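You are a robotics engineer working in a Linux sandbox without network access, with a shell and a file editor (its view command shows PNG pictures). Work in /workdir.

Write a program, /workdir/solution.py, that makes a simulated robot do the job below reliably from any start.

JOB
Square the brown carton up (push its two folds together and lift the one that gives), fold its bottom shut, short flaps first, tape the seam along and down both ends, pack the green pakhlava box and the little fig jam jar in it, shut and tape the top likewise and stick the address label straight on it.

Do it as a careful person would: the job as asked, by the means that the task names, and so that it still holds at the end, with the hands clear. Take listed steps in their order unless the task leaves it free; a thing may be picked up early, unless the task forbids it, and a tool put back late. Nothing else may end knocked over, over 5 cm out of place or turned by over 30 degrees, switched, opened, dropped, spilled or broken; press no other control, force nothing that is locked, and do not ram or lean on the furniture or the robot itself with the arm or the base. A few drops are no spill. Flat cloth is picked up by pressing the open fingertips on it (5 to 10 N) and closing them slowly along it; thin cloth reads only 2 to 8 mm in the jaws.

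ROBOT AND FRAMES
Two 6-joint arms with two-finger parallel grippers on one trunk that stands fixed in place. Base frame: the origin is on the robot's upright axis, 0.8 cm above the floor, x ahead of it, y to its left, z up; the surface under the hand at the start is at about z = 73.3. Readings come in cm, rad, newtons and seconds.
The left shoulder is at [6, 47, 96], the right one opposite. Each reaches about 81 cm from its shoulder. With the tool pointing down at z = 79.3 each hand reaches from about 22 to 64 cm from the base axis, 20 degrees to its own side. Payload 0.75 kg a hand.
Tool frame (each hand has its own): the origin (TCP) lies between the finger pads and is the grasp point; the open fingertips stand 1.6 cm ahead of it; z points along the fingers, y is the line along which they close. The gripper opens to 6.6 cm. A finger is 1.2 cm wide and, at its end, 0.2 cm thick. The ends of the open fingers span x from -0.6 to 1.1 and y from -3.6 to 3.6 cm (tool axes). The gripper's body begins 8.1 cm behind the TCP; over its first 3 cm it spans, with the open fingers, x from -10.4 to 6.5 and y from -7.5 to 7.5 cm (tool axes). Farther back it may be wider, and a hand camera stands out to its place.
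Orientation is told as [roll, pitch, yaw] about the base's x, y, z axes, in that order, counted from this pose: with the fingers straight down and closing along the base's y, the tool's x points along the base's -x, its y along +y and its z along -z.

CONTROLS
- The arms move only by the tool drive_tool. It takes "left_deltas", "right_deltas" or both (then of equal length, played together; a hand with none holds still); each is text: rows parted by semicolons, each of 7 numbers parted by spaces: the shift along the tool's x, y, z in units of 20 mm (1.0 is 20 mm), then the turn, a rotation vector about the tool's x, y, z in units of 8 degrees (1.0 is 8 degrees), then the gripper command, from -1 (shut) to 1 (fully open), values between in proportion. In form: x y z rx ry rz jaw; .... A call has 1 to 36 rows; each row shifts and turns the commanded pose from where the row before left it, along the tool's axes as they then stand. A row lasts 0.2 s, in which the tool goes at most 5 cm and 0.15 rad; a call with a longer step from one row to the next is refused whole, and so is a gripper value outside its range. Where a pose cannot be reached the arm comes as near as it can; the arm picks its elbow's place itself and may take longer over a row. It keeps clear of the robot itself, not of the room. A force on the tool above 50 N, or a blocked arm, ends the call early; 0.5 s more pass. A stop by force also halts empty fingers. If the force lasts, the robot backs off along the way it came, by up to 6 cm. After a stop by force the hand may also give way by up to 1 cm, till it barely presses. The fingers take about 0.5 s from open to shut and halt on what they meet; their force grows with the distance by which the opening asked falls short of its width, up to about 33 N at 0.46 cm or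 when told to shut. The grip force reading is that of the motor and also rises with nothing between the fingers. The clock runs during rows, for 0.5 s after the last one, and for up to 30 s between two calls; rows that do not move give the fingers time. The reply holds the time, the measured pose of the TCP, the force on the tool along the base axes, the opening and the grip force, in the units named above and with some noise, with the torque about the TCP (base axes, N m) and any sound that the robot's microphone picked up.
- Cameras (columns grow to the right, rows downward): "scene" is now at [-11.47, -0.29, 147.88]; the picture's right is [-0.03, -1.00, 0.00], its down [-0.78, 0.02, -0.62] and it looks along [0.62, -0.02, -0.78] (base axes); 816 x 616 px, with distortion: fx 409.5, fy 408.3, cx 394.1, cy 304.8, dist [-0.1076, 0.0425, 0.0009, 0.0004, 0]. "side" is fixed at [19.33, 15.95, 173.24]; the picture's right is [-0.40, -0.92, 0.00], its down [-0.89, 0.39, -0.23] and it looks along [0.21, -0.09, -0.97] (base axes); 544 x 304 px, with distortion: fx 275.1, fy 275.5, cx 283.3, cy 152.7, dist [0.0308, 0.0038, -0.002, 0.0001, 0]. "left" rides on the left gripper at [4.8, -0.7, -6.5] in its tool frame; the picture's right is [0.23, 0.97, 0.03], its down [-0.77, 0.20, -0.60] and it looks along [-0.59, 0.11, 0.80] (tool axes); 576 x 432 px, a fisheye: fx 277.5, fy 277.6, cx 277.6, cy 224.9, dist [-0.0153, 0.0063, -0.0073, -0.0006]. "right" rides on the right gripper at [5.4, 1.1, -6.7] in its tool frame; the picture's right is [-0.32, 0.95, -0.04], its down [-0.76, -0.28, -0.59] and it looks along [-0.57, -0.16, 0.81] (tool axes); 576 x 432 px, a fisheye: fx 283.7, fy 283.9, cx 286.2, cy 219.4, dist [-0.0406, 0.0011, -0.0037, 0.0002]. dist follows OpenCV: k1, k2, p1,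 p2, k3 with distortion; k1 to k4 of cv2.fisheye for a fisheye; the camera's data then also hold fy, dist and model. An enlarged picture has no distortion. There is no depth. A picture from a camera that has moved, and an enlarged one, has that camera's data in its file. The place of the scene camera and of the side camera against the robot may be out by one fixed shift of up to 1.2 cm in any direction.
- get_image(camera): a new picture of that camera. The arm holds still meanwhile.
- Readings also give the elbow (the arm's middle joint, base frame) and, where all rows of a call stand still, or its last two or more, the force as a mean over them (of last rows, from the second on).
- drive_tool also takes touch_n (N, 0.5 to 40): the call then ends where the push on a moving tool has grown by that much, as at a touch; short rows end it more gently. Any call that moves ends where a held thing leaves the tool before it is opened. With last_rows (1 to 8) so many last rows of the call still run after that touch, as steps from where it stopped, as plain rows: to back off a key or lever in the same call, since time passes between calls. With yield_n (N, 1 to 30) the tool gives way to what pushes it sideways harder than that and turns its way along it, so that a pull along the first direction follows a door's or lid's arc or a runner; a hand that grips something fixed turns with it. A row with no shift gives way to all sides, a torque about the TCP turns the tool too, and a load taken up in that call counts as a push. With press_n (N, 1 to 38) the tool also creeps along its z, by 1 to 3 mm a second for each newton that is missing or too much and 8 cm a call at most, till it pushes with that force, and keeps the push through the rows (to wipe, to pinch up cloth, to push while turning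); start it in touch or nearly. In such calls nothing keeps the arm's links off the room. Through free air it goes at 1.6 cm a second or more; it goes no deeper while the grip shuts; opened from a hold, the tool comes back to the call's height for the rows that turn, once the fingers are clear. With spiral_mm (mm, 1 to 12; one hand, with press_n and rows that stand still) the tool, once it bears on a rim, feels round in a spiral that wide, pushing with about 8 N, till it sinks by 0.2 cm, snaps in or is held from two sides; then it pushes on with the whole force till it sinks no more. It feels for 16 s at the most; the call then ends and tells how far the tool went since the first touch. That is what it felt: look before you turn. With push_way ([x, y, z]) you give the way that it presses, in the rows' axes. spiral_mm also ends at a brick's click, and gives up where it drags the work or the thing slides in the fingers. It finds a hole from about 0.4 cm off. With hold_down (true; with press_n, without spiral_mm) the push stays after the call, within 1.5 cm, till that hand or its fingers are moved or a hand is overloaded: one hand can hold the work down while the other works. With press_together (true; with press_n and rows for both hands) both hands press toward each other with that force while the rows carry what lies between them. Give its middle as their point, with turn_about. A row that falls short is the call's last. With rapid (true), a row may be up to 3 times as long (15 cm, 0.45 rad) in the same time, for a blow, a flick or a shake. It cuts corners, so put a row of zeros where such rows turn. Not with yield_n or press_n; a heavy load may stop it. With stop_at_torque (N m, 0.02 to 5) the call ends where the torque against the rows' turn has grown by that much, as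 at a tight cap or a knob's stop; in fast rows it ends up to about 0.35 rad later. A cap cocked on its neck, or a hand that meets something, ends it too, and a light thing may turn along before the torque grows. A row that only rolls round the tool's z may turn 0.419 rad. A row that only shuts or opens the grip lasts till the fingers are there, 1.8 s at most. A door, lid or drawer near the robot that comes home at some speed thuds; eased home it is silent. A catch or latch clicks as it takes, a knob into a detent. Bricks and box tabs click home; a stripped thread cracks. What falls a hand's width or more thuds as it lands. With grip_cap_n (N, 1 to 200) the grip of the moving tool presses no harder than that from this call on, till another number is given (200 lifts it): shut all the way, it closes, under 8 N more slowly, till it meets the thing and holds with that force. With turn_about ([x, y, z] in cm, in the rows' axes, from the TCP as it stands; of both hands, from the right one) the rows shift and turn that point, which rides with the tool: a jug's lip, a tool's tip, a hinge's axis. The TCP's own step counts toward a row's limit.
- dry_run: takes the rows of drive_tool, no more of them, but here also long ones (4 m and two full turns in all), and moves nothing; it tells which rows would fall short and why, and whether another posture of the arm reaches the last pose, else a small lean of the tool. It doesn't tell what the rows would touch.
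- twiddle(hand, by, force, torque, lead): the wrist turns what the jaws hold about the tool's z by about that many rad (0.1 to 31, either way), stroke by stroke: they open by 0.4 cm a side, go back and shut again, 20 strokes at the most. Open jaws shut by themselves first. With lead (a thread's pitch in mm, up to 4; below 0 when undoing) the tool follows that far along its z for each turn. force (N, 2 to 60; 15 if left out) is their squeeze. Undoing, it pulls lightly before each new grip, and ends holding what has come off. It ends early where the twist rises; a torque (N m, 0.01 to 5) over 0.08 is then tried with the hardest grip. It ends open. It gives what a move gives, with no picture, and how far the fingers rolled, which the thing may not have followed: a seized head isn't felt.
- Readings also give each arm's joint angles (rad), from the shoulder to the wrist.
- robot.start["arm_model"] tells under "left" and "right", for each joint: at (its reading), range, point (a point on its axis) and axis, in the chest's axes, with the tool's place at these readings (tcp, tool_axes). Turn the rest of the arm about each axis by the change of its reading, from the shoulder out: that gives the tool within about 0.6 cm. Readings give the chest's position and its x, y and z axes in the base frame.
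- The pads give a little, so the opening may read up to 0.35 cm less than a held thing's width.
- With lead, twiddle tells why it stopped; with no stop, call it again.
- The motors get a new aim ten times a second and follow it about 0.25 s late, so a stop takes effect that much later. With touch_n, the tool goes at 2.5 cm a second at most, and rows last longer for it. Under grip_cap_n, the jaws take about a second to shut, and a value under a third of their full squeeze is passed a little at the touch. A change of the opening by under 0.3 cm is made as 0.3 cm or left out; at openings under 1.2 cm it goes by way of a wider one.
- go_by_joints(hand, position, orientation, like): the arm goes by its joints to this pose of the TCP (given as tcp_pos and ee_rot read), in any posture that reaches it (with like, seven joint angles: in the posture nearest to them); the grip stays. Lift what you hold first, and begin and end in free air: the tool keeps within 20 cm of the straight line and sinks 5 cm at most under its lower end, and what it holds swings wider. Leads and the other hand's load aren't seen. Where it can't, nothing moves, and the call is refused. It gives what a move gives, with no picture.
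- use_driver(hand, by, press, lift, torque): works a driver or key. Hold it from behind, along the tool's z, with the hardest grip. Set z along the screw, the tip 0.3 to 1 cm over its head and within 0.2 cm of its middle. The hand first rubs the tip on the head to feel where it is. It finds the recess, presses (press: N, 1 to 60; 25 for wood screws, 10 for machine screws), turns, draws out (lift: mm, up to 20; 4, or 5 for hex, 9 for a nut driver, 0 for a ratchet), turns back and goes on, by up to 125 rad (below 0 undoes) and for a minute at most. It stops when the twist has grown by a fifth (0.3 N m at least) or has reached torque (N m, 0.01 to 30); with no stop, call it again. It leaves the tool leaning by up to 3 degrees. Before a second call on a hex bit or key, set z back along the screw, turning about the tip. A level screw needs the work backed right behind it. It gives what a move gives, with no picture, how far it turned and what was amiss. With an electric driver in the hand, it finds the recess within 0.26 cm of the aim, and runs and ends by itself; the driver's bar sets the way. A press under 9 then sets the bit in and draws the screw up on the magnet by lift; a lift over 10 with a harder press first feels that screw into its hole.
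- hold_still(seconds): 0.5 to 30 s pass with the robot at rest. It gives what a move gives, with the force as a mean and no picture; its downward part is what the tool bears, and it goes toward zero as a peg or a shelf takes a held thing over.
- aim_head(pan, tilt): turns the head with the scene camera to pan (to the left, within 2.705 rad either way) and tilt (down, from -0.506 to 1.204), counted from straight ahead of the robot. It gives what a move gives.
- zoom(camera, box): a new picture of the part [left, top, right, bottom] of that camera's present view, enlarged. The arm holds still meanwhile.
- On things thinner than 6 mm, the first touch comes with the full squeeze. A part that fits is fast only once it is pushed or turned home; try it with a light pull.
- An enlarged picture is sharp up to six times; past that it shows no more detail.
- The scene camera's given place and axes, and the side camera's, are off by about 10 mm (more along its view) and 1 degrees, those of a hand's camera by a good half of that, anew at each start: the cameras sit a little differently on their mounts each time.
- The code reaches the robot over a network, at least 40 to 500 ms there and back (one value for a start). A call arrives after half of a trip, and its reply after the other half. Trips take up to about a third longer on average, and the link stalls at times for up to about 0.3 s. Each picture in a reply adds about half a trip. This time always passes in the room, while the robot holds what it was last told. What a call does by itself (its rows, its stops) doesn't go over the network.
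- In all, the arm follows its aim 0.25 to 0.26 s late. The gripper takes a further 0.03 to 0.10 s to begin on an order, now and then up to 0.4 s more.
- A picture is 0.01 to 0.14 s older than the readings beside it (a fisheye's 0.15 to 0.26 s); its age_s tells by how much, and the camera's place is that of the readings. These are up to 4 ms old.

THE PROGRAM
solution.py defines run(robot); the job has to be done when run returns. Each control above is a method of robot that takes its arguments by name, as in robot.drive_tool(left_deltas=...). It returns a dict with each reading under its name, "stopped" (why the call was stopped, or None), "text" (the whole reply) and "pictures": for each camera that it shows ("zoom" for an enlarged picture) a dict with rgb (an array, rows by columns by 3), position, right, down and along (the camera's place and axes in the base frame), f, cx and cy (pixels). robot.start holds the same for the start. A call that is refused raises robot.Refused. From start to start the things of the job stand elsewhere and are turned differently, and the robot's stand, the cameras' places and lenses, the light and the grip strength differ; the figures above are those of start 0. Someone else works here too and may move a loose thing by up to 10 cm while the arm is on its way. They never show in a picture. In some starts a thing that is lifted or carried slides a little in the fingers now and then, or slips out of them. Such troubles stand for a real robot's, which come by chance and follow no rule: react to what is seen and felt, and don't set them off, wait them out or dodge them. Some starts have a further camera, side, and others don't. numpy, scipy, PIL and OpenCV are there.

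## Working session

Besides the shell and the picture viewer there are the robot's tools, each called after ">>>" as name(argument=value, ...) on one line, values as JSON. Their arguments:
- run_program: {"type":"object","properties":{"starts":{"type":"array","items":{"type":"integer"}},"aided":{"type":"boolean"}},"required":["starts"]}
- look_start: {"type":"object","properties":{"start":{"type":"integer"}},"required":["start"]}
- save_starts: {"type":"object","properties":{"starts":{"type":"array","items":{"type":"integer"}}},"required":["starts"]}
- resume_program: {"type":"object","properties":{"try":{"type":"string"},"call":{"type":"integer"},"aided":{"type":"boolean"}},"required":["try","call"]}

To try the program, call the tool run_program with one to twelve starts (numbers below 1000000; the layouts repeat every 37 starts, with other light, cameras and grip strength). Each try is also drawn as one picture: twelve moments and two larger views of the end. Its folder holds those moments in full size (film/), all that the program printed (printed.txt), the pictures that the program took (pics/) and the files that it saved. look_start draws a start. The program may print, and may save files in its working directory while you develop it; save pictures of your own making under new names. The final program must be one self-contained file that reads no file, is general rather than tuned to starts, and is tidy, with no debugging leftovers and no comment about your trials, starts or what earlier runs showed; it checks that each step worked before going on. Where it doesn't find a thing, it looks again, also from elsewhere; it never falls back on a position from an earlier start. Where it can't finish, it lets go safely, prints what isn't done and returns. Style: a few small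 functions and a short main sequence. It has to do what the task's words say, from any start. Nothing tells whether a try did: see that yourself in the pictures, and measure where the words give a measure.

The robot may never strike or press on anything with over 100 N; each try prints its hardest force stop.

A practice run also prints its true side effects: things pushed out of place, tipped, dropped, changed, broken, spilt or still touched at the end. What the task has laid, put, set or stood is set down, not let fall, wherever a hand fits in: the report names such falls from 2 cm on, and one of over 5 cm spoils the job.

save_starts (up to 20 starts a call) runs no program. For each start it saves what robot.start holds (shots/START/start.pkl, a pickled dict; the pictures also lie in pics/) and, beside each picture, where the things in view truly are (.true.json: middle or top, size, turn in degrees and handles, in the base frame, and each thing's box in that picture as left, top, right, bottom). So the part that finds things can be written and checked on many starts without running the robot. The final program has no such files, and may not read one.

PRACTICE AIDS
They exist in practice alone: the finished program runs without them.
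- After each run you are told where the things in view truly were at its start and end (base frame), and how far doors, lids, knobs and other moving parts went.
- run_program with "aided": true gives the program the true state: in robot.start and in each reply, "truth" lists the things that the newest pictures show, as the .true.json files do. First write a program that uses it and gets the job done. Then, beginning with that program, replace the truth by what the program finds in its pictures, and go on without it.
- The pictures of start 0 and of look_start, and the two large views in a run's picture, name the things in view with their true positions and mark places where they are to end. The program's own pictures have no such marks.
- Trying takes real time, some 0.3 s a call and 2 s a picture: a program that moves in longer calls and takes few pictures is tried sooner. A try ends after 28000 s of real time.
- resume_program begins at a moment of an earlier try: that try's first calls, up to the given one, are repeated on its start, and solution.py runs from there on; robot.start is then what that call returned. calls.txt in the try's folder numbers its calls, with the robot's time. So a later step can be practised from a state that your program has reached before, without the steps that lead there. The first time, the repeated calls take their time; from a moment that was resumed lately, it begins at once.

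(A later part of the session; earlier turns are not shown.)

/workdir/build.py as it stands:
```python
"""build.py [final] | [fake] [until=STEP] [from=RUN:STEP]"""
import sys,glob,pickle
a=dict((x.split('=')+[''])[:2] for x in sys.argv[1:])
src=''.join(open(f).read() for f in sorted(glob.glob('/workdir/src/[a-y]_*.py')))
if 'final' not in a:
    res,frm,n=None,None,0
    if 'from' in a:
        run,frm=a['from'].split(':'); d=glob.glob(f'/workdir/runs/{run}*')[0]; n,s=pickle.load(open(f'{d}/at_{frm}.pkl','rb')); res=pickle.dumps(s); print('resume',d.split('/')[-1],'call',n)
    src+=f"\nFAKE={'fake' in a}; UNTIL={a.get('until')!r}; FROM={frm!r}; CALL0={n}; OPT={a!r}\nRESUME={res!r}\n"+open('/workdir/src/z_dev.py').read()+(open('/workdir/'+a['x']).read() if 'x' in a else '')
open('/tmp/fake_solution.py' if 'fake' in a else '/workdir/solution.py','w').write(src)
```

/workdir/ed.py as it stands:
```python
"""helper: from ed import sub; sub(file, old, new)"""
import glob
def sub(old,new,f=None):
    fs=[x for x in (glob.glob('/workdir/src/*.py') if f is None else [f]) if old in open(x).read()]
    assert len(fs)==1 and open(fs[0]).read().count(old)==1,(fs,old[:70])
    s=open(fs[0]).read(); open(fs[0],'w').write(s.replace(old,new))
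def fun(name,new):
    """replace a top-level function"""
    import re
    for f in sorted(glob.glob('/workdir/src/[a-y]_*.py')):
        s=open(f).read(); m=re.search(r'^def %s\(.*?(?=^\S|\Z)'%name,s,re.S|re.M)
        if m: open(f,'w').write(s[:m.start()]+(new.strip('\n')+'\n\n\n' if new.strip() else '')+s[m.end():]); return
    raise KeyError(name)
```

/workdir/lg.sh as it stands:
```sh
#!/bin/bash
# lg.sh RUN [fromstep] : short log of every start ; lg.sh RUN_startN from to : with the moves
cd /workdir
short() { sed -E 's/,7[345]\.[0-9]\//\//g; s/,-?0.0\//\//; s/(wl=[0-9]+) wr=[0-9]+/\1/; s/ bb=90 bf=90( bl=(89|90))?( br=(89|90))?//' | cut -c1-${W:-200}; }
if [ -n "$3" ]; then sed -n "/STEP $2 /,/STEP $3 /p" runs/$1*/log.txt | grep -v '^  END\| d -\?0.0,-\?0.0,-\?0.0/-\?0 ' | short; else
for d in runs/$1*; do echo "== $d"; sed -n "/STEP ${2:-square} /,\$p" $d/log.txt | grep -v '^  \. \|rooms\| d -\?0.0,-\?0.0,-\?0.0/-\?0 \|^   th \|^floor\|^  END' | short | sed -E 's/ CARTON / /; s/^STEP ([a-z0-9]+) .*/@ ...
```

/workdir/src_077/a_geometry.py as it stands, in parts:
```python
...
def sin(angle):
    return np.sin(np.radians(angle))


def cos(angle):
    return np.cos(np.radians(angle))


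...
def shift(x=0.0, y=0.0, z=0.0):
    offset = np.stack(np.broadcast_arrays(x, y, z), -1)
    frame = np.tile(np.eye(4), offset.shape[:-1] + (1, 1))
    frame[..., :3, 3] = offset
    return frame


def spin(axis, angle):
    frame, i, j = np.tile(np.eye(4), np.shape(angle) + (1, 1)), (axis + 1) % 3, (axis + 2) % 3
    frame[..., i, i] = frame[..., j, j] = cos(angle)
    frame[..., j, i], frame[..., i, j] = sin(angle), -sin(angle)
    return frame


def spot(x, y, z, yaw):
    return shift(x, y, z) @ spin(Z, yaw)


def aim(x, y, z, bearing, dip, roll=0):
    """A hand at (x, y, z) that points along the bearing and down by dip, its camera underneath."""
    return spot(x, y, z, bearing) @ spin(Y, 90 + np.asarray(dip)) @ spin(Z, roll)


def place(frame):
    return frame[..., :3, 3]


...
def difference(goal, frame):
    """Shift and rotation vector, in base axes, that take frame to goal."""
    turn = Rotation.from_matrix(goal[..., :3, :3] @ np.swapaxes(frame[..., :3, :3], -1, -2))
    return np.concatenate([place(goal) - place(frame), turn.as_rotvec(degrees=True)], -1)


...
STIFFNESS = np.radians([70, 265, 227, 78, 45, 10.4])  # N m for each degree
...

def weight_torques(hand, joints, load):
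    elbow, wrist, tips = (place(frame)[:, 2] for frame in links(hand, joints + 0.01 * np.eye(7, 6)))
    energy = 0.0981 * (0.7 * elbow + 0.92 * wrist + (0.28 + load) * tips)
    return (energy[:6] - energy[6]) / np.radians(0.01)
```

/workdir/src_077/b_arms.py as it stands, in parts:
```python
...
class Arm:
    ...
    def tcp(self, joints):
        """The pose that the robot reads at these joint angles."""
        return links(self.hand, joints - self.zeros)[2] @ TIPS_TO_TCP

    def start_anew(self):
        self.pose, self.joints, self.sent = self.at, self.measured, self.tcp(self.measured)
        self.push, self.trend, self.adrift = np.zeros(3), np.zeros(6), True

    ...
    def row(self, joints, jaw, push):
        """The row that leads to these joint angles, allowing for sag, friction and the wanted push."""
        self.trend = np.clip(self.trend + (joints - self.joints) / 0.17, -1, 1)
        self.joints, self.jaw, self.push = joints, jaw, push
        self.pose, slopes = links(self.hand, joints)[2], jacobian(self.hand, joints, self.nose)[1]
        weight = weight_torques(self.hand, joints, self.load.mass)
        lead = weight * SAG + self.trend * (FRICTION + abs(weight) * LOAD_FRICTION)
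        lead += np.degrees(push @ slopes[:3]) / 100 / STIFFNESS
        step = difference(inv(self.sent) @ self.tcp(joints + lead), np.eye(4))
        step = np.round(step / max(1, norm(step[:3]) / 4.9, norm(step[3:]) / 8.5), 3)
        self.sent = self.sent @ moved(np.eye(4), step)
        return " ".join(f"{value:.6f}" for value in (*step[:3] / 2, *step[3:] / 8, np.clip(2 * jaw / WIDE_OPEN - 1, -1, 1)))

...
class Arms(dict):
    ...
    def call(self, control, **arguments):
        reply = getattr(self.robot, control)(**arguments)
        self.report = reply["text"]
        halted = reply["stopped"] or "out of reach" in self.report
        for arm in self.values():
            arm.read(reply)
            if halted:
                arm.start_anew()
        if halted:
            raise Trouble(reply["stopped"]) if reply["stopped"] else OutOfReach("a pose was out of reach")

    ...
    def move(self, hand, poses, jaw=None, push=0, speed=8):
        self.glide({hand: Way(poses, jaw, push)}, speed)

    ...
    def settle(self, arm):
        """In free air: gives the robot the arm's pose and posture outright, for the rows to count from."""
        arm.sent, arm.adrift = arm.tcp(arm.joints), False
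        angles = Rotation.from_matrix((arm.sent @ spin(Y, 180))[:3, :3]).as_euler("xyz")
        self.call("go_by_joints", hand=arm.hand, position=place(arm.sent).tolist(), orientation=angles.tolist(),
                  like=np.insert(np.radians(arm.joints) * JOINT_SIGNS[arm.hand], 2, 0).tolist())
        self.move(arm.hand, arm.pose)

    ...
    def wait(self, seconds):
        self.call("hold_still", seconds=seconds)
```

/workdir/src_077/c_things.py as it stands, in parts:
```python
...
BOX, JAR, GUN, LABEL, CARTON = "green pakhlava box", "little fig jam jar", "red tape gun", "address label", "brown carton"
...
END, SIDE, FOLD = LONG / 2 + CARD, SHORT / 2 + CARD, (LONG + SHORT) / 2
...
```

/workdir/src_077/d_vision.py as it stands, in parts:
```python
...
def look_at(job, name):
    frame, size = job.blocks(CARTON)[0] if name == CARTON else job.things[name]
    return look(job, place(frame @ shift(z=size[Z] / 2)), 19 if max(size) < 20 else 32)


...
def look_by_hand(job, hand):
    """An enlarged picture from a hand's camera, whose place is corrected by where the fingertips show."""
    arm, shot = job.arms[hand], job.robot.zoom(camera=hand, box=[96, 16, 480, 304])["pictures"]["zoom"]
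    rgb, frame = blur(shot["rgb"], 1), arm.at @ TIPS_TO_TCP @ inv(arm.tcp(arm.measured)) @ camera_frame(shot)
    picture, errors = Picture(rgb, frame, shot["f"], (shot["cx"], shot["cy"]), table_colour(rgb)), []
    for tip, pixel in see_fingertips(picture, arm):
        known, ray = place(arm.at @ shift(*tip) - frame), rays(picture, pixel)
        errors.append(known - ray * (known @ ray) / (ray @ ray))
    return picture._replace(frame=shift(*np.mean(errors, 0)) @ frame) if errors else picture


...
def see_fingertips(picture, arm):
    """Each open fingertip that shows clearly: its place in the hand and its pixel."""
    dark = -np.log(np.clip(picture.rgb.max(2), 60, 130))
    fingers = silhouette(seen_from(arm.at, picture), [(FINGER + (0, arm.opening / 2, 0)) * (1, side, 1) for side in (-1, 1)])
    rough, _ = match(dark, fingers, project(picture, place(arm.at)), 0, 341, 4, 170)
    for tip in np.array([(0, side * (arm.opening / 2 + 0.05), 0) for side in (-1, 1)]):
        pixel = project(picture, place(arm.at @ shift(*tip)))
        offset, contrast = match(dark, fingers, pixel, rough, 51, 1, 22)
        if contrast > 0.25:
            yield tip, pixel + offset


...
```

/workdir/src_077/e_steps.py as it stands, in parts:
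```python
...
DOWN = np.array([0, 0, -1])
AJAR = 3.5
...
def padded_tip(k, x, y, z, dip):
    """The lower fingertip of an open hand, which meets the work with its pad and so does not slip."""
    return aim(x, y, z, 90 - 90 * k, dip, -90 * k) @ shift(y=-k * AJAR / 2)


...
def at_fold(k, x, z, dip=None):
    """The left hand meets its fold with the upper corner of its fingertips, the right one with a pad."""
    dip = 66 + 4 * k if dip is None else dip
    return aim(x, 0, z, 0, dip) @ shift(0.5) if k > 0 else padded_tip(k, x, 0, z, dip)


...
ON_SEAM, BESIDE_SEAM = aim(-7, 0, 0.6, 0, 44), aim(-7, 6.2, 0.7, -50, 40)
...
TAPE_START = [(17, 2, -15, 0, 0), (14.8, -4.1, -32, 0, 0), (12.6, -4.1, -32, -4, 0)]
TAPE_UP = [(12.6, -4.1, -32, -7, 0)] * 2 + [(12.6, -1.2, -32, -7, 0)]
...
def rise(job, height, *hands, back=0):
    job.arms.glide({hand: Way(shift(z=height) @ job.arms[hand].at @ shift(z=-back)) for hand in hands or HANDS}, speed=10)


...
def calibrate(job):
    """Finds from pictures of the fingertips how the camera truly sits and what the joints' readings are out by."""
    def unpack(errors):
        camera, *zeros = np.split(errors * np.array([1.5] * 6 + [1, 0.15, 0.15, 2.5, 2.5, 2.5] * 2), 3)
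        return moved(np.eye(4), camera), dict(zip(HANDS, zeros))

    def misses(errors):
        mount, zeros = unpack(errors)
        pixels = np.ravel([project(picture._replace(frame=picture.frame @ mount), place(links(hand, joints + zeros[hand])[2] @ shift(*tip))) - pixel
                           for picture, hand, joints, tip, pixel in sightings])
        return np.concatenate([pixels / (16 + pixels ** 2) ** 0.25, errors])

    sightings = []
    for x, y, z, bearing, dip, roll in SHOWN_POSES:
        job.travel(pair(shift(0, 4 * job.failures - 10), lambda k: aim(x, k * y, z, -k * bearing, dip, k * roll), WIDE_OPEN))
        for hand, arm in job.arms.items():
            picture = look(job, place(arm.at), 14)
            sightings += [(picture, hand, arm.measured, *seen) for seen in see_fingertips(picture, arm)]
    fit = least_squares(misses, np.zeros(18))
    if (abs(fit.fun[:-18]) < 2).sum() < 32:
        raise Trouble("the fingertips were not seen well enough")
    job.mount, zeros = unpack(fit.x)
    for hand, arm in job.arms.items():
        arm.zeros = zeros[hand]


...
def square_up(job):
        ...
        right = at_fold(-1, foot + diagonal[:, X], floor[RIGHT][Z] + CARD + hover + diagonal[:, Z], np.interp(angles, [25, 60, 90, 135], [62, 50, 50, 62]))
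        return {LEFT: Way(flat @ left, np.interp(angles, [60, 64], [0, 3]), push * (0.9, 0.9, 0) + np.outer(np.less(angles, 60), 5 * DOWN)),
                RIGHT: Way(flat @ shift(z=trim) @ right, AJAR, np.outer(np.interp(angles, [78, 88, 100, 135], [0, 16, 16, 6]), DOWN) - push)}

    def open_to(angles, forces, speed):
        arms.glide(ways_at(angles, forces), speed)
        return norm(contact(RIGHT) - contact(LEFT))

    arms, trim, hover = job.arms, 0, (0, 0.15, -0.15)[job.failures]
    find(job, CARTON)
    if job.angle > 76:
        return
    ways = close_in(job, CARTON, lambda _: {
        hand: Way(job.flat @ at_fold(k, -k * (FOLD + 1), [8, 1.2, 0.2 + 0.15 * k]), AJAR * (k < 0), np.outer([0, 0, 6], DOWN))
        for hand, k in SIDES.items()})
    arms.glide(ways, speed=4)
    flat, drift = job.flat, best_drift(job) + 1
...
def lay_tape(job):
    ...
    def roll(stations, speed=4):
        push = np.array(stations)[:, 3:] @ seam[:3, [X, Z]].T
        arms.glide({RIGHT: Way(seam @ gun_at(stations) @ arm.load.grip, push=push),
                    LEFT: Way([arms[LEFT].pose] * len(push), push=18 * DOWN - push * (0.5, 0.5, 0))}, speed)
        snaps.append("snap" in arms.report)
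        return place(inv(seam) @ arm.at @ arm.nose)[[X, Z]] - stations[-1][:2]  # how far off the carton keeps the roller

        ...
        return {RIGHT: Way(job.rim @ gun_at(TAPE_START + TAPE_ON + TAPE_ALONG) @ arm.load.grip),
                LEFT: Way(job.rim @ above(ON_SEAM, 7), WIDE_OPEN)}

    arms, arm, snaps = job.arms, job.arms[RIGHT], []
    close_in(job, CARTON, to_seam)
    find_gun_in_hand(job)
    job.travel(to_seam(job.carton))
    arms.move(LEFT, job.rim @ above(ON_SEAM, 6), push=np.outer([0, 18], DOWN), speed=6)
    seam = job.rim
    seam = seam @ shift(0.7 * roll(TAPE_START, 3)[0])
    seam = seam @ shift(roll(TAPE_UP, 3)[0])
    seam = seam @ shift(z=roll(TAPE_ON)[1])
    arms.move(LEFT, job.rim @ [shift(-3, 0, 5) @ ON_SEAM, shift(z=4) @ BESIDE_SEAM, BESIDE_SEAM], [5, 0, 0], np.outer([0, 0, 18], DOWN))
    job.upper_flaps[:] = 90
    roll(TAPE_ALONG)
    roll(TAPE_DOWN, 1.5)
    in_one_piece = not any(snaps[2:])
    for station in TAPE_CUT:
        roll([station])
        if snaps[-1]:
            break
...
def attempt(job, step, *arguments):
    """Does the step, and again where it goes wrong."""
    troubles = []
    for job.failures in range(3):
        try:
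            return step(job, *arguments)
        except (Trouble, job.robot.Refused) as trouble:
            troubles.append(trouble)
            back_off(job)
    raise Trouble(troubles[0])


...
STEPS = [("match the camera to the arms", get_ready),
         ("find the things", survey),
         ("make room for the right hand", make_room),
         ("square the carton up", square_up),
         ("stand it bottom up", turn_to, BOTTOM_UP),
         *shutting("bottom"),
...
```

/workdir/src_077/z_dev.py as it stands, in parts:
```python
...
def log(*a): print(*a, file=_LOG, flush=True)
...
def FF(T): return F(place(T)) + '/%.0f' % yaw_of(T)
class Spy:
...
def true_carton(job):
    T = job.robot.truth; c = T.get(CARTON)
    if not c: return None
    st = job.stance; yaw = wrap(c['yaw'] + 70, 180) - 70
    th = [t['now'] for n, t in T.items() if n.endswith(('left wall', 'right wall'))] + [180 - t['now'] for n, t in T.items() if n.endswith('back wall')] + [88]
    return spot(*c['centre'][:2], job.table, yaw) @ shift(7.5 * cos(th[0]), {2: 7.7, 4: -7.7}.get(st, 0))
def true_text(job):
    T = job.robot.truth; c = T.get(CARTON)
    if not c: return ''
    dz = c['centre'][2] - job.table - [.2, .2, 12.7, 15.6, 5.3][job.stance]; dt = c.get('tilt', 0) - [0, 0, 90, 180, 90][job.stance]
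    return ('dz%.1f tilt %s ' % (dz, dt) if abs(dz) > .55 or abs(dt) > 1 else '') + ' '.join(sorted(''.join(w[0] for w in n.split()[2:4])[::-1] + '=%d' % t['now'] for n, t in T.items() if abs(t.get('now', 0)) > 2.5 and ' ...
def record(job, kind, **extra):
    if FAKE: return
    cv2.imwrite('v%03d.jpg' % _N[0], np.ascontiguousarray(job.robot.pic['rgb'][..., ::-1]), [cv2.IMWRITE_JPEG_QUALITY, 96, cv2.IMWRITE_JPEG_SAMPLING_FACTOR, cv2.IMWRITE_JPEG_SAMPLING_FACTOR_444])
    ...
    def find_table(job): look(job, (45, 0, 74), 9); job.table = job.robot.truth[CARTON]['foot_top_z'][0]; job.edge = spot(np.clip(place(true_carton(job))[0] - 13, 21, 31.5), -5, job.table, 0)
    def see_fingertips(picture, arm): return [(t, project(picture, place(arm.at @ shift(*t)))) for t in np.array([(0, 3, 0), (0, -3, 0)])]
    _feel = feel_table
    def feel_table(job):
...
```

```bash
cd /workdir && cat > /tmp/e.py <<'E'
from ed import *
# 1 tape
sub("""    seam = job.rim
    seam = seam @ shift(0.7 * roll(TAPE_START, 3)[0])
    seam = seam @ shift(roll(TAPE_UP, 3)[0])
""","""    seam = job.rim @ shift(y=(0, 0, 0.8, -0.8, 0)[job.failures])
    seam = seam @ shift(0.7 * roll(TAPE_START, 3)[0])
    roll(TAPE_UP, 3)
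""")
sub("BESIDE_SEAM, BESIDE_SEAM], [5, 0, 0]","BESIDE_SEAM, BESIDE_SEAM], [5, 2.5, 2.5]")
# 2 tries
sub("for job.failures in range(3):","for job.failures in range(5):")
sub("(0, 0.15, -0.15)[job.failures]","(0, 0.15, -0.15, 0.3, 0)[job.failures]")
sub("shift(0, 4 * job.failures - 10)","shift(0, 4 * (job.failures % 3) - 10)")
# 3 straight wrist
sub("""    def start_anew(self):
        self.pose, self.joints, self.sent = self.at, self.measured, self.tcp(self.measured)
""","""    def start_anew(self, lead=0):
        self.pose, self.joints, self.lead, self.sent = self.at, self.measured, lead, self.tcp(self.measured + lead)
""")
sub("""        self.trend = np.clip(self.trend + (joints - self.joints) / 0.17, -1, 1)
""","""        self.trend, before = np.clip(self.trend + (joints - self.joints) / 0.17, -1, 1), self.joints + self.lead
""")
sub("""        lead += np.degrees(push @ slopes[:3]) / 100 / STIFFNESS
        step = difference(inv(self.sent) @ self.tcp(joints + lead), np.eye(4))
""","""        lead += np.degrees(push @ slopes[:3]) / 100 / STIFFNESS
        self.lead = lead + past_straight_wrist(before - self.zeros, joints + lead - self.zeros)
        step = difference(inv(self.sent) @ self.tcp(joints + self.lead), np.eye(4))
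""")
sub("""def weight_torques(""",'''def past_straight_wrist(before, after):
    """The least change to the joints by which a row has the wrist straight neither halfway nor at its end."""
    bend = next(bend for bend in (0, 0.4, -0.4, 0.8, -0.8, 1.3, -1.3) if min(abs(after[4] + bend), abs(before[4] + after[4] + bend) / 2) > 0.39)
    return bend * np.eye(6)[4]


def weight_torques(''')
sub("""                arm.start_anew()
        if halted:""","""                arm.start_anew(0 if reply["stopped"] else arm.lead)
        if halted:""")
# 4 fingertips
sub("def see_fingertips(picture, arm):\n    \"\"\"Each open fingertip that shows clearly: its place in the hand and its pixel.\"\"\"","def see_fingertips(picture, arm, reach):\n    \"\"\"Each open fingertip that shows clearly within so many pixels of its place: that place in the hand, and its pixel.\"\"\"")
sub("0, 341, 4, 170)","0, 341, 4, reach)")
sub("for tip, pixel in see_fingertips(picture, arm):","for tip, pixel in see_fingertips(picture, arm, 25):")
sub("for seen in see_fingertips(picture, arm)]","for seen in see_fingertips(picture, arm, 170)]")
sub("def see_fingertips(picture, arm): return","def see_fingertips(picture, arm, reach): return")
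E
PYTHONPATH=. python3 /tmp/e.py && python3 - <<'E'
import numpy as np
# the list of bends always holds one that will do
bad=0
for b in np.arange(-5,5,0.01):
    for a in np.arange(-5,5,0.01):
        if not any(min(abs(a+d),abs(b+a+d)/2)>0.39 for d in (0,0.4,-0.4,0.8,-0.8,1.3,-1.3)): bad+=1
print(bad)
E
grep -n "vars(job.arms\[h\]).update" src/z_dev.py; python3 build.py from=077_start15:square until=t1
```

```text
0
123:        for h in HANDS: vars(job.arms[h]).update(s['arms'][h]); job.arms[h].read(spy.start)
resume 077_start15 call 65
```

```bash
cd /workdir && cat > /tmp/e.py <<'E'
from ed import *
sub("arm.sent, arm.adrift = arm.tcp(arm.joints), False","arm.sent, arm.lead, arm.adrift = arm.tcp(arm.joints), 0, False")
E
PYTHONPATH=. python3 /tmp/e.py && python3 build.py from=077_start15:square until=t1
```

```text
resume 077_start15 call 65
```

>>> resume_program(try="077_start15", call=65, aided=true)

```text
start 15: the program ran to its end; ended at 227 s after 19 calls; force stops 0; side effects: none; picture: runs/081_start15/film.png
truly, at the start (base frame, cm): brown carton middle [44.9, -9.4, 73.5], turned -78.0 degrees; green pakhlava box middle [34.9, 31.1, 75.1], turned 1.0 degrees; brown carton inside top [40.5, -10.4, 81.2], turned -78.0 degrees; little fig jam jar middle [40.9, 22.6, 75.8], turned -119.0 degrees; address label middle [51.7, 26.5, 80.9], turned -94.0 degrees; brown carton left bottom flap middle [35.8, -7.8, 74.2], turned to 0.0 degrees (shut 90.0, open 0.0); brown carton front bottom flap middle [36.2, -11.3, 73.5], turned to 0.0 degrees (shut 90.0, open 0.0); brown carton left wall middle [44.1, -6.0, 74.2], turned to 2.0 degrees (shut 90.0, open 0.0); brown carton back bottom flap middle [39.4, -26.0, 74.5], turned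 to 0.0 degrees (shut 90.0, open 0.0); brown carton left top flap middle [52.4, -4.2, 74.2], turned to 0.0 degrees (shut 90.0, open 0.0); brown carton back wall middle [48.1, -24.1, 74.5], turned to 178.0 degrees (shut 90.0, open 0.0); brown carton front top flap middle [53.5, -7.5, 73.5], turned to 0.0 degrees (shut 90.0, open 0.0); label feeder middle [54.3, 26.3, 77.1], turned -94.0 degrees; brown carton back top flap middle [56.7, -22.2, 74.5], turned to 0.0 degrees (shut 90.0, open 0.0); red tape gun middle [53.0, -43.8, 76.3], turned 47.0 degrees
truly, at the end (base frame, cm): brown carton middle [44.9, -9.3, 73.5], turned -77.0 degrees; green pakhlava box middle [34.9, 31.1, 75.1], turned 1.0 degrees; brown carton inside top [40.5, -10.3, 81.2], turned -77.0 degrees; little fig jam jar middle [40.9, 22.6, 75.8], turned -119.0 degrees; address label middle [51.7, 26.5, 80.9], turned -94.0 degrees; brown carton right wall middle [47.3, -20.0, 81.2], turned to 91.7 degrees (shut 90.0, open 0.0); brown carton back wall middle [44.8, -8.8, 88.9], turned to 88.3 degrees (shut 90.0, open 0.0); brown carton left wall middle [42.3, 1.8, 81.2], turned to 91.7 degrees (shut 90.0, open 0.0); brown carton right top flap middle [55.6, -18.1, 81.2], turned to 0.0 degrees (shut 90.0, open 0.0); brown carton right bottom flap middle [39.1, -21.9, 81.2], turned to 0.0 degrees (shut 90.0, open 0.0); brown carton left bottom flap middle [34.1, -0.1, 81.2], turned to -0.0 degrees (shut 90.0, open 0.0); brown carton back top flap middle [53.5, -6.9, 88.9], turned to 0.0 degrees (shut 90.0, open 0.0); brown carton back bottom flap middle [36.1, -10.8, 88.9], turned to 0.0 degrees (shut 90.0, open 0.0); brown carton left top flap middle [50.6, 3.7, 81.2], turned to -0.0 degrees (shut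 90.0, open 0.0); label feeder middle [54.3, 26.3, 77.1], turned -94.0 degrees; brown carton front top flap middle [53.6, -7.3, 73.6], turned to 0.1 degrees (shut 90.0, open 0.0)
truly, parts that move: brown carton left bottom flap turns from 90 (shut) to 0 (open) degrees: 0 at the start, 0 to 0 on the way, -0 at the end; brown carton front bottom flap turns from 90 (shut) to 0 (open) degrees: 0 at the start, 0 to 0 on the way, 0 at the end; brown carton left wall turns from 90 (shut) to 0 (open) degrees: 2 at the start, 2 to 135 on the way, 91.7 at the end; brown carton back bottom flap turns from 90 (shut) to 0 (open) degrees: 0 at the start, 0 to 0 on the way, 0 at the end; brown carton left top flap turns from 90 (shut) to 0 (open) degrees: 0 at the start, 0 to 0 on the way, -0 at the end; brown carton back wall turns from 90 (shut) to 0 (open) degrees: 178 at the start, 45 to 178 on the way, 88.3 at the end; brown carton front top flap turns from 90 (shut) to 0 (open) degrees: 0 at the start, 0 to 0.1 on the way, 0.1 at the end; brown carton back top flap turns from 90 (shut) to 0 (open) degrees: 0 at the start, 0 to 0 on the way, 0 at the end
```

```bash
cd /workdir && W=170 ./lg.sh 081_start15 square t1 | tail -12
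```

```text
    chord 36.64
  . 76 open_to:1055 l e=0.2,-0.2,0.0 r1 F=-0,12,-3 w0.0 r e=-0.5,0.0,0.3 r1 F=1,-14,0 w3.6
    chord 35.94
  . 77 open_to:1055 l e=-0.1,0.1,-0.3 r1 F=4,-3,-6 w3.0 r e=-0.0,0.0,-0.0 r1 F=-4,-6,15 w3.4
    chord 26.77
  . 78 square_up:1082 l e=-0.2,-0.1,-0.1 r0 F=6,-5,-3 w3.0
  . 79 square_up:1083 r e=0.0,-0.3,0.1 r1 F=-9,-9,12 w3.4
  . 80 square_up:1084
  . 81 square_up:1085 r e=0.0,0.1,0.1 r0 F=11,4,-1 w3.5
  . 82 rise:958 r e=-0.0,-0.1,-0.1 r0 F=0,1,-5 w3.5
  83 SEE carton s q1.51 45.1,-9.3/-78 d -0.0,0.4/0 v 92 err 0.2,-0.2/-0.6 wl=91
STEP t1 83 t=221
```

```bash
cd /workdir && cat > dev/x2.py <<'E'

def _x(job):
    arms = job.arms
    def see(tag):
        look_at(job, CARTON); record(job, 'trace'); log(tag, _N[0], FF(inv(C) @ true_carton(job)), true_text(job))
    for a in arms.values(): a.lead = 0
    C = spot(46.4, -16.6, job.table, -78) @ shift(-7.5 + 0.5)
    job.carton = C; job.angle = 90
    see('start')
    home = arms[RIGHT].pose @ shift(z=5)
    arms.move(RIGHT, home, speed=4)
    see('back')
    top = C @ aim(-7, 0, 2 * SIDE + np.array([4, 0.2]), 0, 50)
    arms.move(LEFT, top, push=np.outer([0, 12], DOWN))
    see('pressed')
    rise(job, 0, RIGHT, back=5)
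    see('drawn')
    rise(job, 3, LEFT, back=3)
    see('free')
STEPS[4] = ('x', _x)
E
python3 build.py from=077_start15:t1 until=bshort x=dev/x2.py
```

```text
resume 077_start15 call 82
```

>>> resume_program(try="077_start15", call=82, aided=true)

```text
start 15: the program ran to its end; ended at 237 s after 11 calls; force stops 0; side effects: pc carton right is still touched; picture: runs/082_start15/film.png
truly, at the start (base frame, cm): brown carton middle [44.9, -9.4, 73.5], turned -78.0 degrees; green pakhlava box middle [34.9, 31.1, 75.1], turned 1.0 degrees; brown carton inside top [40.5, -10.4, 81.2], turned -78.0 degrees; little fig jam jar middle [40.9, 22.6, 75.8], turned -119.0 degrees; address label middle [51.7, 26.5, 80.9], turned -94.0 degrees; brown carton left bottom flap middle [35.8, -7.8, 74.2], turned to 0.0 degrees (shut 90.0, open 0.0); brown carton front bottom flap middle [36.2, -11.3, 73.5], turned to 0.0 degrees (shut 90.0, open 0.0); brown carton left wall middle [44.1, -6.0, 74.2], turned to 2.0 degrees (shut 90.0, open 0.0); brown carton back bottom flap middle [39.4, -26.0, 74.5], turned to 0.0 degrees (shut 90.0, open 0.0); brown carton left top flap middle [52.4, -4.2, 74.2], turned to 0.0 degrees (shut 90.0, open 0.0); brown carton back wall middle [48.1, -24.1, 74.5], turned to 178.0 degrees (shut 90.0, open 0.0); brown carton front top flap middle [53.5, -7.5, 73.5], turned to 0.0 degrees (shut 90.0, open 0.0); label feeder middle [54.3, 26.3, 77.1], turned -94.0 degrees; brown carton back top flap middle [56.7, -22.2, 74.5], turned to 0.0 degrees (shut 90.0, open 0.0); red tape gun middle [53.0, -43.8, 76.3], turned 47.0 degrees
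truly, at the end (base frame, cm): brown carton middle [47.2, -18.6, 76.2], turned -78.0 degrees; green pakhlava box middle [34.9, 31.1, 75.1], turned 1.0 degrees; brown carton inside top [42.5, -17.8, 83.6], turned -78.0 degrees; little fig jam jar middle [40.9, 22.6, 75.8], turned -119.0 degrees; address label middle [51.7, 26.5, 80.9], turned -94.0 degrees; brown carton right wall middle [48.9, -26.1, 85.8], turned to 101.3 degrees (shut 90.0, open 0.0); brown carton back wall middle [45.9, -12.3, 90.1], turned to 78.7 degrees (shut 90.0, open 0.0); brown carton right top flap middle [57.2, -24.3, 85.8], turned to 0.0 degrees (shut 90.0, open 0.0); brown carton right bottom flap middle [40.6, -27.9, 85.9], turned to 0.0 degrees (shut 90.0, open 0.0); brown carton back top flap middle [54.6, -10.4, 90.1], turned to 0.0 degrees (shut 90.0, open 0.0); brown carton back bottom flap middle [37.2, -14.2, 90.1], turned to 0.0 degrees (shut 90.0, open 0.0); brown carton left wall middle [44.2, -4.9, 80.5], turned to 101.3 degrees (shut 90.0, open 0.0); brown carton left bottom flap middle [35.9, -6.7, 80.5], turned to -0.0 degrees (shut 90.0, open 0.0); brown carton left top flap middle [52.5, -3.1, 80.4], turned to -0.0 degrees (shut 90.0, open 0.0); brown carton front top flap middle [55.9, -16.7, 76.2], turned to 0.9 degrees (shut 90.0, open 0.0); brown carton front bottom flap middle [38.6, -20.5, 76.2], turned to 0.1 degrees (shut 90.0, open 0.0)
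truly, parts that move: brown carton left bottom flap turns from 90 (shut) to 0 (open) degrees: 0 at the start, 0 to 0 on the way, -0 at the end; brown carton front bottom flap turns from 90 (shut) to 0 (open) degrees: 0 at the start, 0 to 0.1 on the way, 0.1 at the end; brown carton left wall turns from 90 (shut) to 0 (open) degrees: 2 at the start, 2 to 135 on the way, 101.3 at the end; brown carton back bottom flap turns from 90 (shut) to 0 (open) degrees: 0 at the start, 0 to 0 on the way, 0 at the end; brown carton left top flap turns from 90 (shut) to 0 (open) degrees: 0 at the start, 0 to 0 on the way, -0 at the end; brown carton back wall turns from 90 (shut) to 0 (open) degrees: 178 at the start, 45 to 178 on the way, 78.7 at the end; brown carton front top flap turns from 90 (shut) to 0 (open) degrees: 0 at the start, 0 to 0.9 on the way, 0.9 at the end; brown carton back top flap turns from 90 (shut) to 0 (open) degrees: 0 at the start, 0 to 0 on the way, 0 at the end
```

```bash
cd /workdir && cat runs/082_start15/log.txt
```

```text
STEP t1 83 t=223
start 84 6.4,0.0,0.0/1 dz2.2 tilt 12 wl=97 wr=97
  . 85 _x:1619 r e=0.1,-0.0,0.2 r0 F=1,-1,3 w3.5
back 86 2.7,0.2,0.0/1 dz0.7 tilt 4 wl=110 wr=110
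  . 87 _x:1622 l e=-0.6,0.5,-1.1 r2 F=-2,3,14 w2.9
pressed 88 2.7,0.2,0.0/1 dz0.6 tilt 3 wl=111 wr=111
  . 89 rise:958 r e=-1.2,2.5,-0.1 r3 F=2,11,-9 w3.4
drawn 90 5.5,-0.5,0.0/3 dz2.8 tilt 15 wl=104 wr=104
  . 91 rise:958 l e=-0.2,0.1,-0.3 r1 F=4,-4,-4 w3.0
free 92 7.7,0.4,0.0/0 dz2.6 tilt 14 wl=101 wr=101
STEP bshort 92 t=235
DONE 92 t=235
```

```bash
cd /workdir && python3 - <<'E'
import cv2,numpy as np
ims=[cv2.imread(f'runs/082_start15/v{n:03d}.jpg') for n in (86,90)]
print(ims[0].shape)
cv2.imwrite('m.png',np.hstack([cv2.resize(i[150:560,350:850],None,fx=1.4,fy=1.4) for i in ims]))
E
```

```text
(612, 816, 3)
```

View /workdir/m.png

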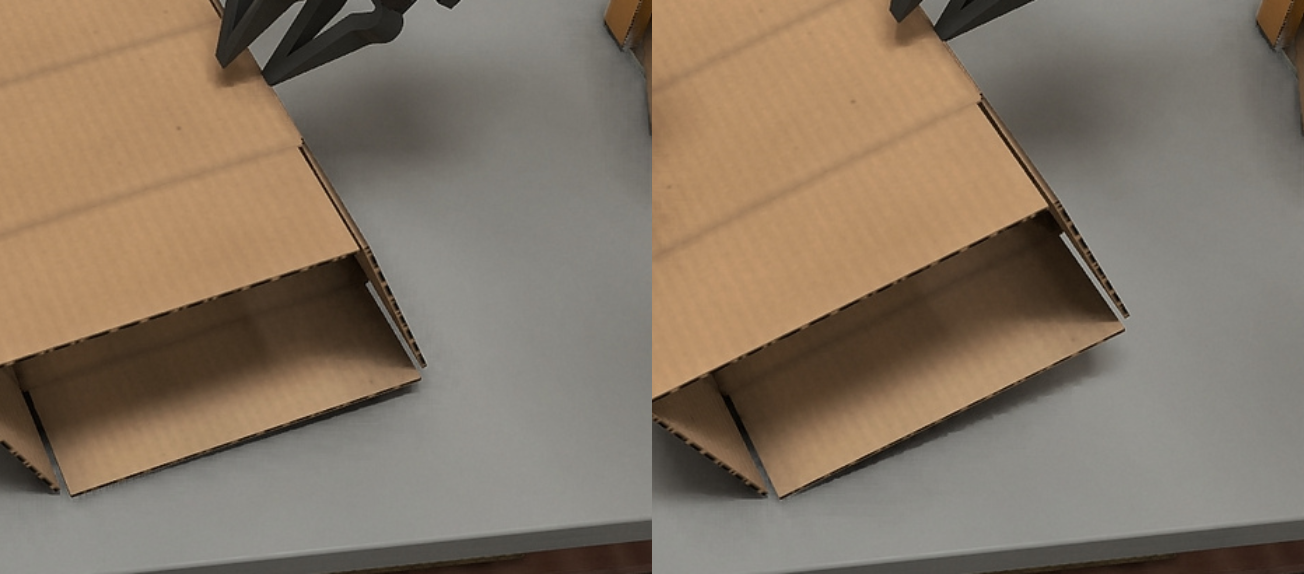

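```bash
cd /workdir && cat > dev/x2.py <<'E'

def _x(job):
    arms = job.arms
    def see(tag):
        look_at(job, CARTON); record(job, 'trace'); log(tag, _N[0], FF(inv(C) @ true_carton(job)), true_text(job))
    for a in arms.values(): a.lead = 0
    C = spot(46.4, -16.6, job.table, -78) @ shift(-7.5 + 0.5)
    job.carton = C; job.angle = 90
    x, y, z = place(inv(C) @ arms[RIGHT].pose @ shift(0, -AJAR / 2, 2.5))
    P = lambda dip: C @ padded_tip(-1, x, y, z, dip)
    arms.move(RIGHT, P(50)); see('start')
    arms.move(RIGHT, P(50) @ shift(y=-AJAR / 2), 0, speed=2); see('shut')
    arms.move(RIGHT, P(50), AJAR, speed=2)
    for d in (70, 90, 110, 50, 30, 10, 50):
        arms.move(RIGHT, P(d)); see('dip %d' % d)
    for r in (30, 60, -30, 0):
        arms.move(RIGHT, P(50) @ shift(y=-AJAR / 2) @ spin(Z, r) @ shift(y=AJAR / 2)); see('roll %d' % r)
STEPS[4] = ('x', _x)
E
python3 build.py from=077_start15:t1 until=bshort x=dev/x2.py
```

```text
resume 077_start15 call 82
```

>>> resume_program(try="077_start15", call=82, aided=true)

```text
start 15: the program ran to its end; ended at 262 s after 29 calls; force stops 0; side effects: none; picture: runs/083_start15/film.png
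truly, at the start (base frame, cm): brown carton middle [44.9, -9.4, 73.5], turned -78.0 degrees; green pakhlava box middle [34.9, 31.1, 75.1], turned 1.0 degrees; brown carton inside top [40.5, -10.4, 81.2], turned -78.0 degrees; little fig jam jar middle [40.9, 22.6, 75.8], turned -119.0 degrees; address label middle [51.7, 26.5, 80.9], turned -94.0 degrees; brown carton left bottom flap middle [35.8, -7.8, 74.2], turned to 0.0 degrees (shut 90.0, open 0.0); brown carton front bottom flap middle [36.2, -11.3, 73.5], turned to 0.0 degrees (shut 90.0, open 0.0); brown carton left wall middle [44.1, -6.0, 74.2], turned to 2.0 degrees (shut 90.0, open 0.0); brown carton back bottom flap middle [39.4, -26.0, 74.5], turned to 0.0 degrees (shut 90.0, open 0.0); brown carton left top flap middle [52.4, -4.2, 74.2], turned to 0.0 degrees (shut 90.0, open 0.0); brown carton back wall middle [48.1, -24.1, 74.5], turned to 178.0 degrees (shut 90.0, open 0.0); brown carton front top flap middle [53.5, -7.5, 73.5], turned to 0.0 degrees (shut 90.0, open 0.0); label feeder middle [54.3, 26.3, 77.1], turned -94.0 degrees; brown carton back top flap middle [56.7, -22.2, 74.5], turned to 0.0 degrees (shut 90.0, open 0.0); red tape gun middle [53.0, -43.8, 76.3], turned 47.0 degrees
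truly, at the end (base frame, cm): brown carton middle [48.2, -26.1, 73.5], turned -79.0 degrees; green pakhlava box middle [34.9, 31.1, 75.1], turned 1.0 degrees; little fig jam jar middle [40.9, 22.6, 75.8], turned -119.0 degrees; address label middle [51.7, 26.5, 80.9], turned -94.0 degrees; brown carton back wall middle [48.0, -25.4, 88.9], turned to 87.5 degrees (shut 90.0, open 0.0); brown carton back top flap middle [56.8, -23.7, 88.9], turned to 0.1 degrees (shut 90.0, open 0.0); brown carton back bottom flap middle [39.3, -27.1, 88.9], turned to 0.1 degrees (shut 90.0, open 0.0); brown carton left wall middle [46.0, -14.8, 81.2], turned to 92.5 degrees (shut 90.0, open 0.0); brown carton left top flap middle [54.3, -13.1, 81.2], turned to 0.0 degrees (shut 90.0, open 0.0); brown carton left bottom flap middle [37.6, -16.4, 81.2], turned to 0.0 degrees (shut 90.0, open 0.0); brown carton right wall middle [50.2, -36.7, 81.2], turned to 92.5 degrees (shut 90.0, open 0.0); brown carton right top flap middle [58.6, -35.1, 81.2], turned to 0.0 degrees (shut 90.0, open 0.0); brown carton front top flap middle [56.9, -24.4, 73.6], turned to 0.7 degrees (shut 90.0, open 0.0); brown carton right bottom flap middle [41.9, -38.3, 81.2], turned to 0.0 degrees (shut 90.0, open 0.0); brown carton front bottom flap middle [39.4, -27.8, 73.5], turned to -0.0 degrees (shut 90.0, open 0.0); label feeder middle [54.3, 26.3, 77.1], turned -94.0 degrees
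truly, parts that move: brown carton left bottom flap turns from 90 (shut) to 0 (open) degrees: 0 at the start, 0 to 0 on the way, 0 at the end; brown carton front bottom flap turns from 90 (shut) to 0 (open) degrees: 0 at the start, 0 to 0.1 on the way, -0 at the end; brown carton left wall turns from 90 (shut) to 0 (open) degrees: 2 at the start, 2 to 126.1 on the way, 92.5 at the end; brown carton back bottom flap turns from 90 (shut) to 0 (open) degrees: 0 at the start, 0 to 0.1 on the way, 0.1 at the end; brown carton left top flap turns from 90 (shut) to 0 (open) degrees: 0 at the start, 0 to 0 on the way, 0 at the end; brown carton back wall turns from 90 (shut) to 0 (open) degrees: 178 at the start, 53.9 to 178 on the way, 87.5 at the end; brown carton front top flap turns from 90 (shut) to 0 (open) degrees: 0 at the start, 0 to 0.9 on the way, 0.7 at the end; brown carton back top flap turns from 90 (shut) to 0 (open) degrees: 0 at the start, 0 to 0.1 on the way, 0.1 at the end
```

```bash
cd /workdir && cat runs/083_start15/log.txt
```

```text
STEP t1 83 t=223
  . 84 _x:1619 r e=-0.0,-0.1,0.2 r0 F=1,-1,2 w3.5
start 85 4.4,0.2,0.0/0 dz1.4 tilt 8 wl=103 wr=103
  . 86 _x:1620 r e=-0.1,0.3,0.2 r0 F=2,1,4 w0.3
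shut 87 4.3,0.2,0.0/0 dz1.5 tilt 8 wl=104 wr=104
  . 88 _x:1621 r e=0.0,0.1,-0.0 r0 F=1,0,-6 w3.5
  . 89 _x:1623 r e=-0.1,0.3,0.2 r0 F=-10,-4,-2 w3.5
dip 70 90 6.0,0.1,0.0/1 dz2.1 tilt 11 wl=110 wr=110
  . 91 _x:1623 r e=-0.1,0.2,0.2 r0 F=-10,-7,-3 w3.5
dip 90 92 8.4,0.2,0.0/0 dz3.4 tilt 18 wl=118 wr=118
  . 93 _x:1623 r e=-0.2,0.2,0.2 r0 F=-10,-10,-2 w3.5
dip 110 94 10.8,0.0,0.0/0 dz5.0 tilt 27 wl=124 wr=124
  . 95 _x:1623 r e=0.1,-0.1,0.2 r0 F=1,0,3 w3.5
dip 50 96 10.9,0.1,0.0/0 dz4.8 tilt 26 wl=125 wr=125
  . 97 _x:1623 r e=0.0,-0.1,0.1 r0 F=1,0,2 w3.5
dip 30 98 10.8,0.1,0.0/0 dz4.8 tilt 26 wl=125 wr=125
  . 99 _x:1623 r e=0.1,-0.1,0.2 r1 F=1,0,3 w3.5
dip 10 100 10.9,0.1,0.0/0 dz4.7 tilt 26 wl=125 wr=125
  . 101 _x:1623 r e=-0.0,0.1,0.2 r0 F=0,0,-4 w3.5
dip 50 102 10.9,0.1,0.0/0 dz4.8 tilt 26 wl=125 wr=125
  . 103 _x:1625 r e=0.0,-0.0,0.2 r0 F=-10,-2,-1 w3.5
roll 30 104 11.1,-0.1,0.0/0 dz4.6 tilt 25 wl=126 wr=126
  . 105 _x:1625 r e=-0.1,0.1,0.2 r0 F=-8,-1,-0 w3.5
roll 60 106 16.3,-0.2,0.0/-1 wl=92 wr=92
  . 107 _x:1625 r e=0.0,-0.0,0.1 r0 F=12,3,-1 w3.5
roll -30 108 16.3,-0.2,0.0/-1 wl=92 wr=92
  . 109 _x:1625 r e=-0.2,0.1,0.2 r0 F=-7,-2,1 w3.5
roll 0 110 16.3,-0.2,0.0/-1 wl=92 wr=92
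STEP bshort 110 t=260
DONE 110 t=260
```

```bash
cd /workdir && cat > dev/x2.py <<'E'

def _x(job):
    arms = job.arms
    def see(tag):
        look_at(job, CARTON); record(job, 'trace'); log(tag, _N[0], FF(inv(C) @ true_carton(job)), true_text(job))
        return 'tilt' in true_text(job)
    for a in arms.values(): a.lead = 0
    C = spot(46.4, -16.6, job.table, -78) @ shift(-7.5 + 0.5)
    job.carton = C; job.angle = 90
    x, y, z = place(inv(C) @ arms[RIGHT].pose @ shift(0, -AJAR / 2, 5))
    log('notch', x, y, z)
    def twist(P):
        for r in (20, 35, 50, 65, 80):
            arms.move(RIGHT, P @ shift(y=-AJAR / 2) @ spin(Z, r) @ shift(y=AJAR / 2))
            if not see('roll %d' % r): break
        arms.move(RIGHT, P @ shift(z=-3))
    P = arms[RIGHT].pose @ shift(z=3)
    arms.move(RIGHT, P); see('start'); twist(P)
    for force, top in ((24, 90), (24, 112), (24, 135), (28, 135)):
        see('place'); C = job.carton = true_carton(job)
        at = lambda a: C @ at_fold(-1, 10.6 + 15 * cos(a), z - 15 + 15 * sin(a), np.interp(a, [90, 135], [50, 62]))
        arms.move(RIGHT, at(90) @ shift(z=[-5, -1, 0]), push=np.outer([0, 0, force], DOWN), speed=5)
        angles = np.linspace(90, top, 5)
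        arms.move(RIGHT, at(angles), push=force * DOWN, speed=5); arms.wait(5); see('held')
        arms.move(RIGHT, [*at(angles[::-1]), at(90) @ shift(z=-2)], speed=5)
        if see('after %d %d' % (force, top)): twist(arms[RIGHT].pose)
STEPS[4] = ('x', _x)
E
python3 build.py from=077_start15:t1 until=bshort x=dev/x2.py
```

```text
resume 077_start15 call 82
```

>>> resume_program(try="077_start15", call=82, aided=true)

```text
start 15: the program ran to its end; ended at 310 s after 39 calls; force stops 0; side effects: none; picture: runs/084_start15/film.png
truly, at the start (base frame, cm): brown carton middle [44.9, -9.4, 73.5], turned -78.0 degrees; green pakhlava box middle [34.9, 31.1, 75.1], turned 1.0 degrees; brown carton inside top [40.5, -10.4, 81.2], turned -78.0 degrees; little fig jam jar middle [40.9, 22.6, 75.8], turned -119.0 degrees; address label middle [51.7, 26.5, 80.9], turned -94.0 degrees; brown carton left bottom flap middle [35.8, -7.8, 74.2], turned to 0.0 degrees (shut 90.0, open 0.0); brown carton front bottom flap middle [36.2, -11.3, 73.5], turned to 0.0 degrees (shut 90.0, open 0.0); brown carton left wall middle [44.1, -6.0, 74.2], turned to 2.0 degrees (shut 90.0, open 0.0); brown carton back bottom flap middle [39.4, -26.0, 74.5], turned to 0.0 degrees (shut 90.0, open 0.0); brown carton left top flap middle [52.4, -4.2, 74.2], turned to 0.0 degrees (shut 90.0, open 0.0); brown carton back wall middle [48.1, -24.1, 74.5], turned to 178.0 degrees (shut 90.0, open 0.0); brown carton front top flap middle [53.5, -7.5, 73.5], turned to 0.0 degrees (shut 90.0, open 0.0); label feeder middle [54.3, 26.3, 77.1], turned -94.0 degrees; brown carton back top flap middle [56.7, -22.2, 74.5], turned to 0.0 degrees (shut 90.0, open 0.0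); red tape gun middle [53.0, -43.8, 76.3], turned 47.0 degrees
truly, at the end (base frame, cm): brown carton middle [53.1, -3.6, 73.5], turned -118.0 degrees; green pakhlava box middle [34.9, 31.1, 75.1], turned 1.0 degrees; brown carton inside top [49.1, -1.5, 81.2], turned -118.0 degrees; little fig jam jar middle [40.9, 22.6, 75.8], turned -119.0 degrees; address label middle [51.7, 26.5, 80.9], turned -94.0 degrees; brown carton right wall middle [48.0, -13.2, 81.2], turned to 92.6 degrees (shut 90.0, open 0.0); brown carton back bottom flap middle [45.5, 1.1, 88.9], turned to 0.1 degrees (shut 90.0, open 0.0); brown carton right bottom flap middle [40.5, -9.3, 81.2], turned to 0.0 degrees (shut 90.0, open 0.0); brown carton right top flap middle [55.6, -17.2, 81.2], turned to 0.0 degrees (shut 90.0, open 0.0); brown carton back wall middle [53.4, -3.0, 88.9], turned to 87.4 degrees (shut 90.0, open 0.0); brown carton left bottom flap middle [50.9, 10.5, 81.2], turned to -0.0 degrees (shut 90.0, open 0.0); brown carton back top flap middle [61.3, -7.1, 88.9], turned to 0.1 degrees (shut 90.0, open 0.0); brown carton left wall middle [58.4, 6.6, 81.2], turned to 92.6 degrees (shut 90.0, open 0.0); brown carton front bottom flap middle [45.2, 0.5, 73.6], turned to 1.0 degrees (shut 90.0, open 0.0); brown carton front top flap middle [60.9, -7.7, 73.6], turned to 1.1 degrees (shut 90.0, open 0.0); label feeder middle [54.3, 26.3, 77.1], turned -94.0 degrees
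truly, parts that move: brown carton left bottom flap turns from 90 (shut) to 0 (open) degrees: 0 at the start, 0 to 0 on the way, -0 at the end; brown carton front bottom flap turns from 90 (shut) to 0 (open) degrees: 0 at the start, 0 to 2.5 on the way, 1 at the end; brown carton left wall turns from 90 (shut) to 0 (open) degrees: 2 at the start, 2 to 135 on the way, 92.6 at the end; brown carton back bottom flap turns from 90 (shut) to 0 (open) degrees: 0 at the start, 0 to 0.1 on the way, 0.1 at the end; brown carton left top flap turns from 90 (shut) to 0 (open) degrees: 0 at the start, 0 to 0 on the way, 0 at the end; brown carton back wall turns from 90 (shut) to 0 (open) degrees: 178 at the start, 45 to 178 on the way, 87.4 at the end; brown carton front top flap turns from 90 (shut) to 0 (open) degrees: 0 at the start, 0 to 5.9 on the way, 1.1 at the end; brown carton back top flap turns from 90 (shut) to 0 (open) degrees: 0 at the start, 0 to 0.1 on the way, 0.1 at the end
```

```bash
cd /workdir && cat runs/084_start15/log.txt
```

```text
STEP t1 83 t=223
notch 10.167466774307691 -0.030670100745646224 15.605741533052598
  . 84 _x:1626 r e=-0.0,0.0,0.2 r0 F=1,-1,2 w3.5
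start 85 4.0,0.1,0.0/1 dz1.2 tilt 7 wl=104 wr=104
  . 86 twist:1622 r e=-0.1,0.2,0.1 r1 F=-10,-2,-0 w3.5
roll 20 87 1.8,-0.8,0.0/-14 dz2.5 tilt 13 wl=106 wr=106
  . 88 twist:1622 r e=0.0,0.3,0.5 r2 F=-9,-2,2 w3.5
roll 35 89 1.0,-0.3,0.0/-26 dz3.5 tilt 20 tf=5 wl=107 wr=107
  . 90 twist:1622 r e=-0.0,0.2,0.2 r0 F=-9,-2,0 w3.5
roll 50 91 1.3,2.4,0.0/-41 wl=93 wr=93
  . 92 twist:1624 r e=-0.1,-0.0,-0.1 r0 F=8,2,-3 w3.5
place 93 1.4,2.4,0.0/-41 wl=92 wr=92
  . 94 _x:1630 r e=-1.1,-0.4,-1.9 r3 F=0,-1,10 w3.6
  . 95 _x:1632 r e=-1.1,-0.4,-1.9 r3 F=-2,-0,8 w3.6
  . 96 _x:1632
held 97 -0.1,0.0,0.0/-0 wl=93 wr=93
  . 98 _x:1633 r e=-0.1,0.1,0.0 r0 F=8,5,-4 w3.5
after 24 90 99 -0.5,0.1,0.0/1 wl=93 wr=93
place 100 -0.5,0.1,0.0/1 wl=93 wr=93
  . 101 _x:1630 r e=-1.0,-0.4,-1.9 r3 F=-1,-1,11 w3.6
  . 102 _x:1632 r e=-1.1,-0.6,-2.0 r4 F=-1,1,10 w3.7
  . 103 _x:1632
held 104 -2.9,0.0,0.0/0 wl=116 wr=116
  . 105 _x:1633 r e=-0.0,0.0,0.1 r0 F=8,4,-3 w3.5
after 24 112 106 -0.5,0.2,0.0/1 wl=92 wr=92
place 107 -0.5,0.2,0.0/1 wl=92 wr=92
  . 108 _x:1630 r e=-0.9,-0.4,-1.8 r3 F=3,-0,11 w3.6
  . 109 _x:1632 r e=-1.0,-1.2,-1.2 r4 F=-14,-13,24 w3.5
  . 110 _x:1632
held 111 -6.2,0.4,0.0/-1 wl=135 wr=135
  . 112 _x:1633 r e=0.0,0.0,0.1 r0 F=8,4,-4 w3.5
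after 24 135 113 -4.2,0.6,0.0/0 wl=92 wr=92
place 114 -4.2,0.6,0.0/0 wl=92 wr=92
  . 115 _x:1630 r e=-1.1,-0.6,-1.9 r4 F=1,-1,12 w3.6
  . 116 _x:1632 r e=-0.9,-1.5,-1.2 r4 F=-17,-16,28 w3.5
  . 117 _x:1632
held 118 -6.0,0.7,0.0/-1 wl=135 wr=135
  . 119 _x:1633 r e=-0.1,0.1,0.1 r0 F=9,5,-3 w3.5
after 28 135 120 -4.0,0.8,0.0/-1 wl=92 wr=92
STEP bshort 120 t=309
DONE 120 t=309
```

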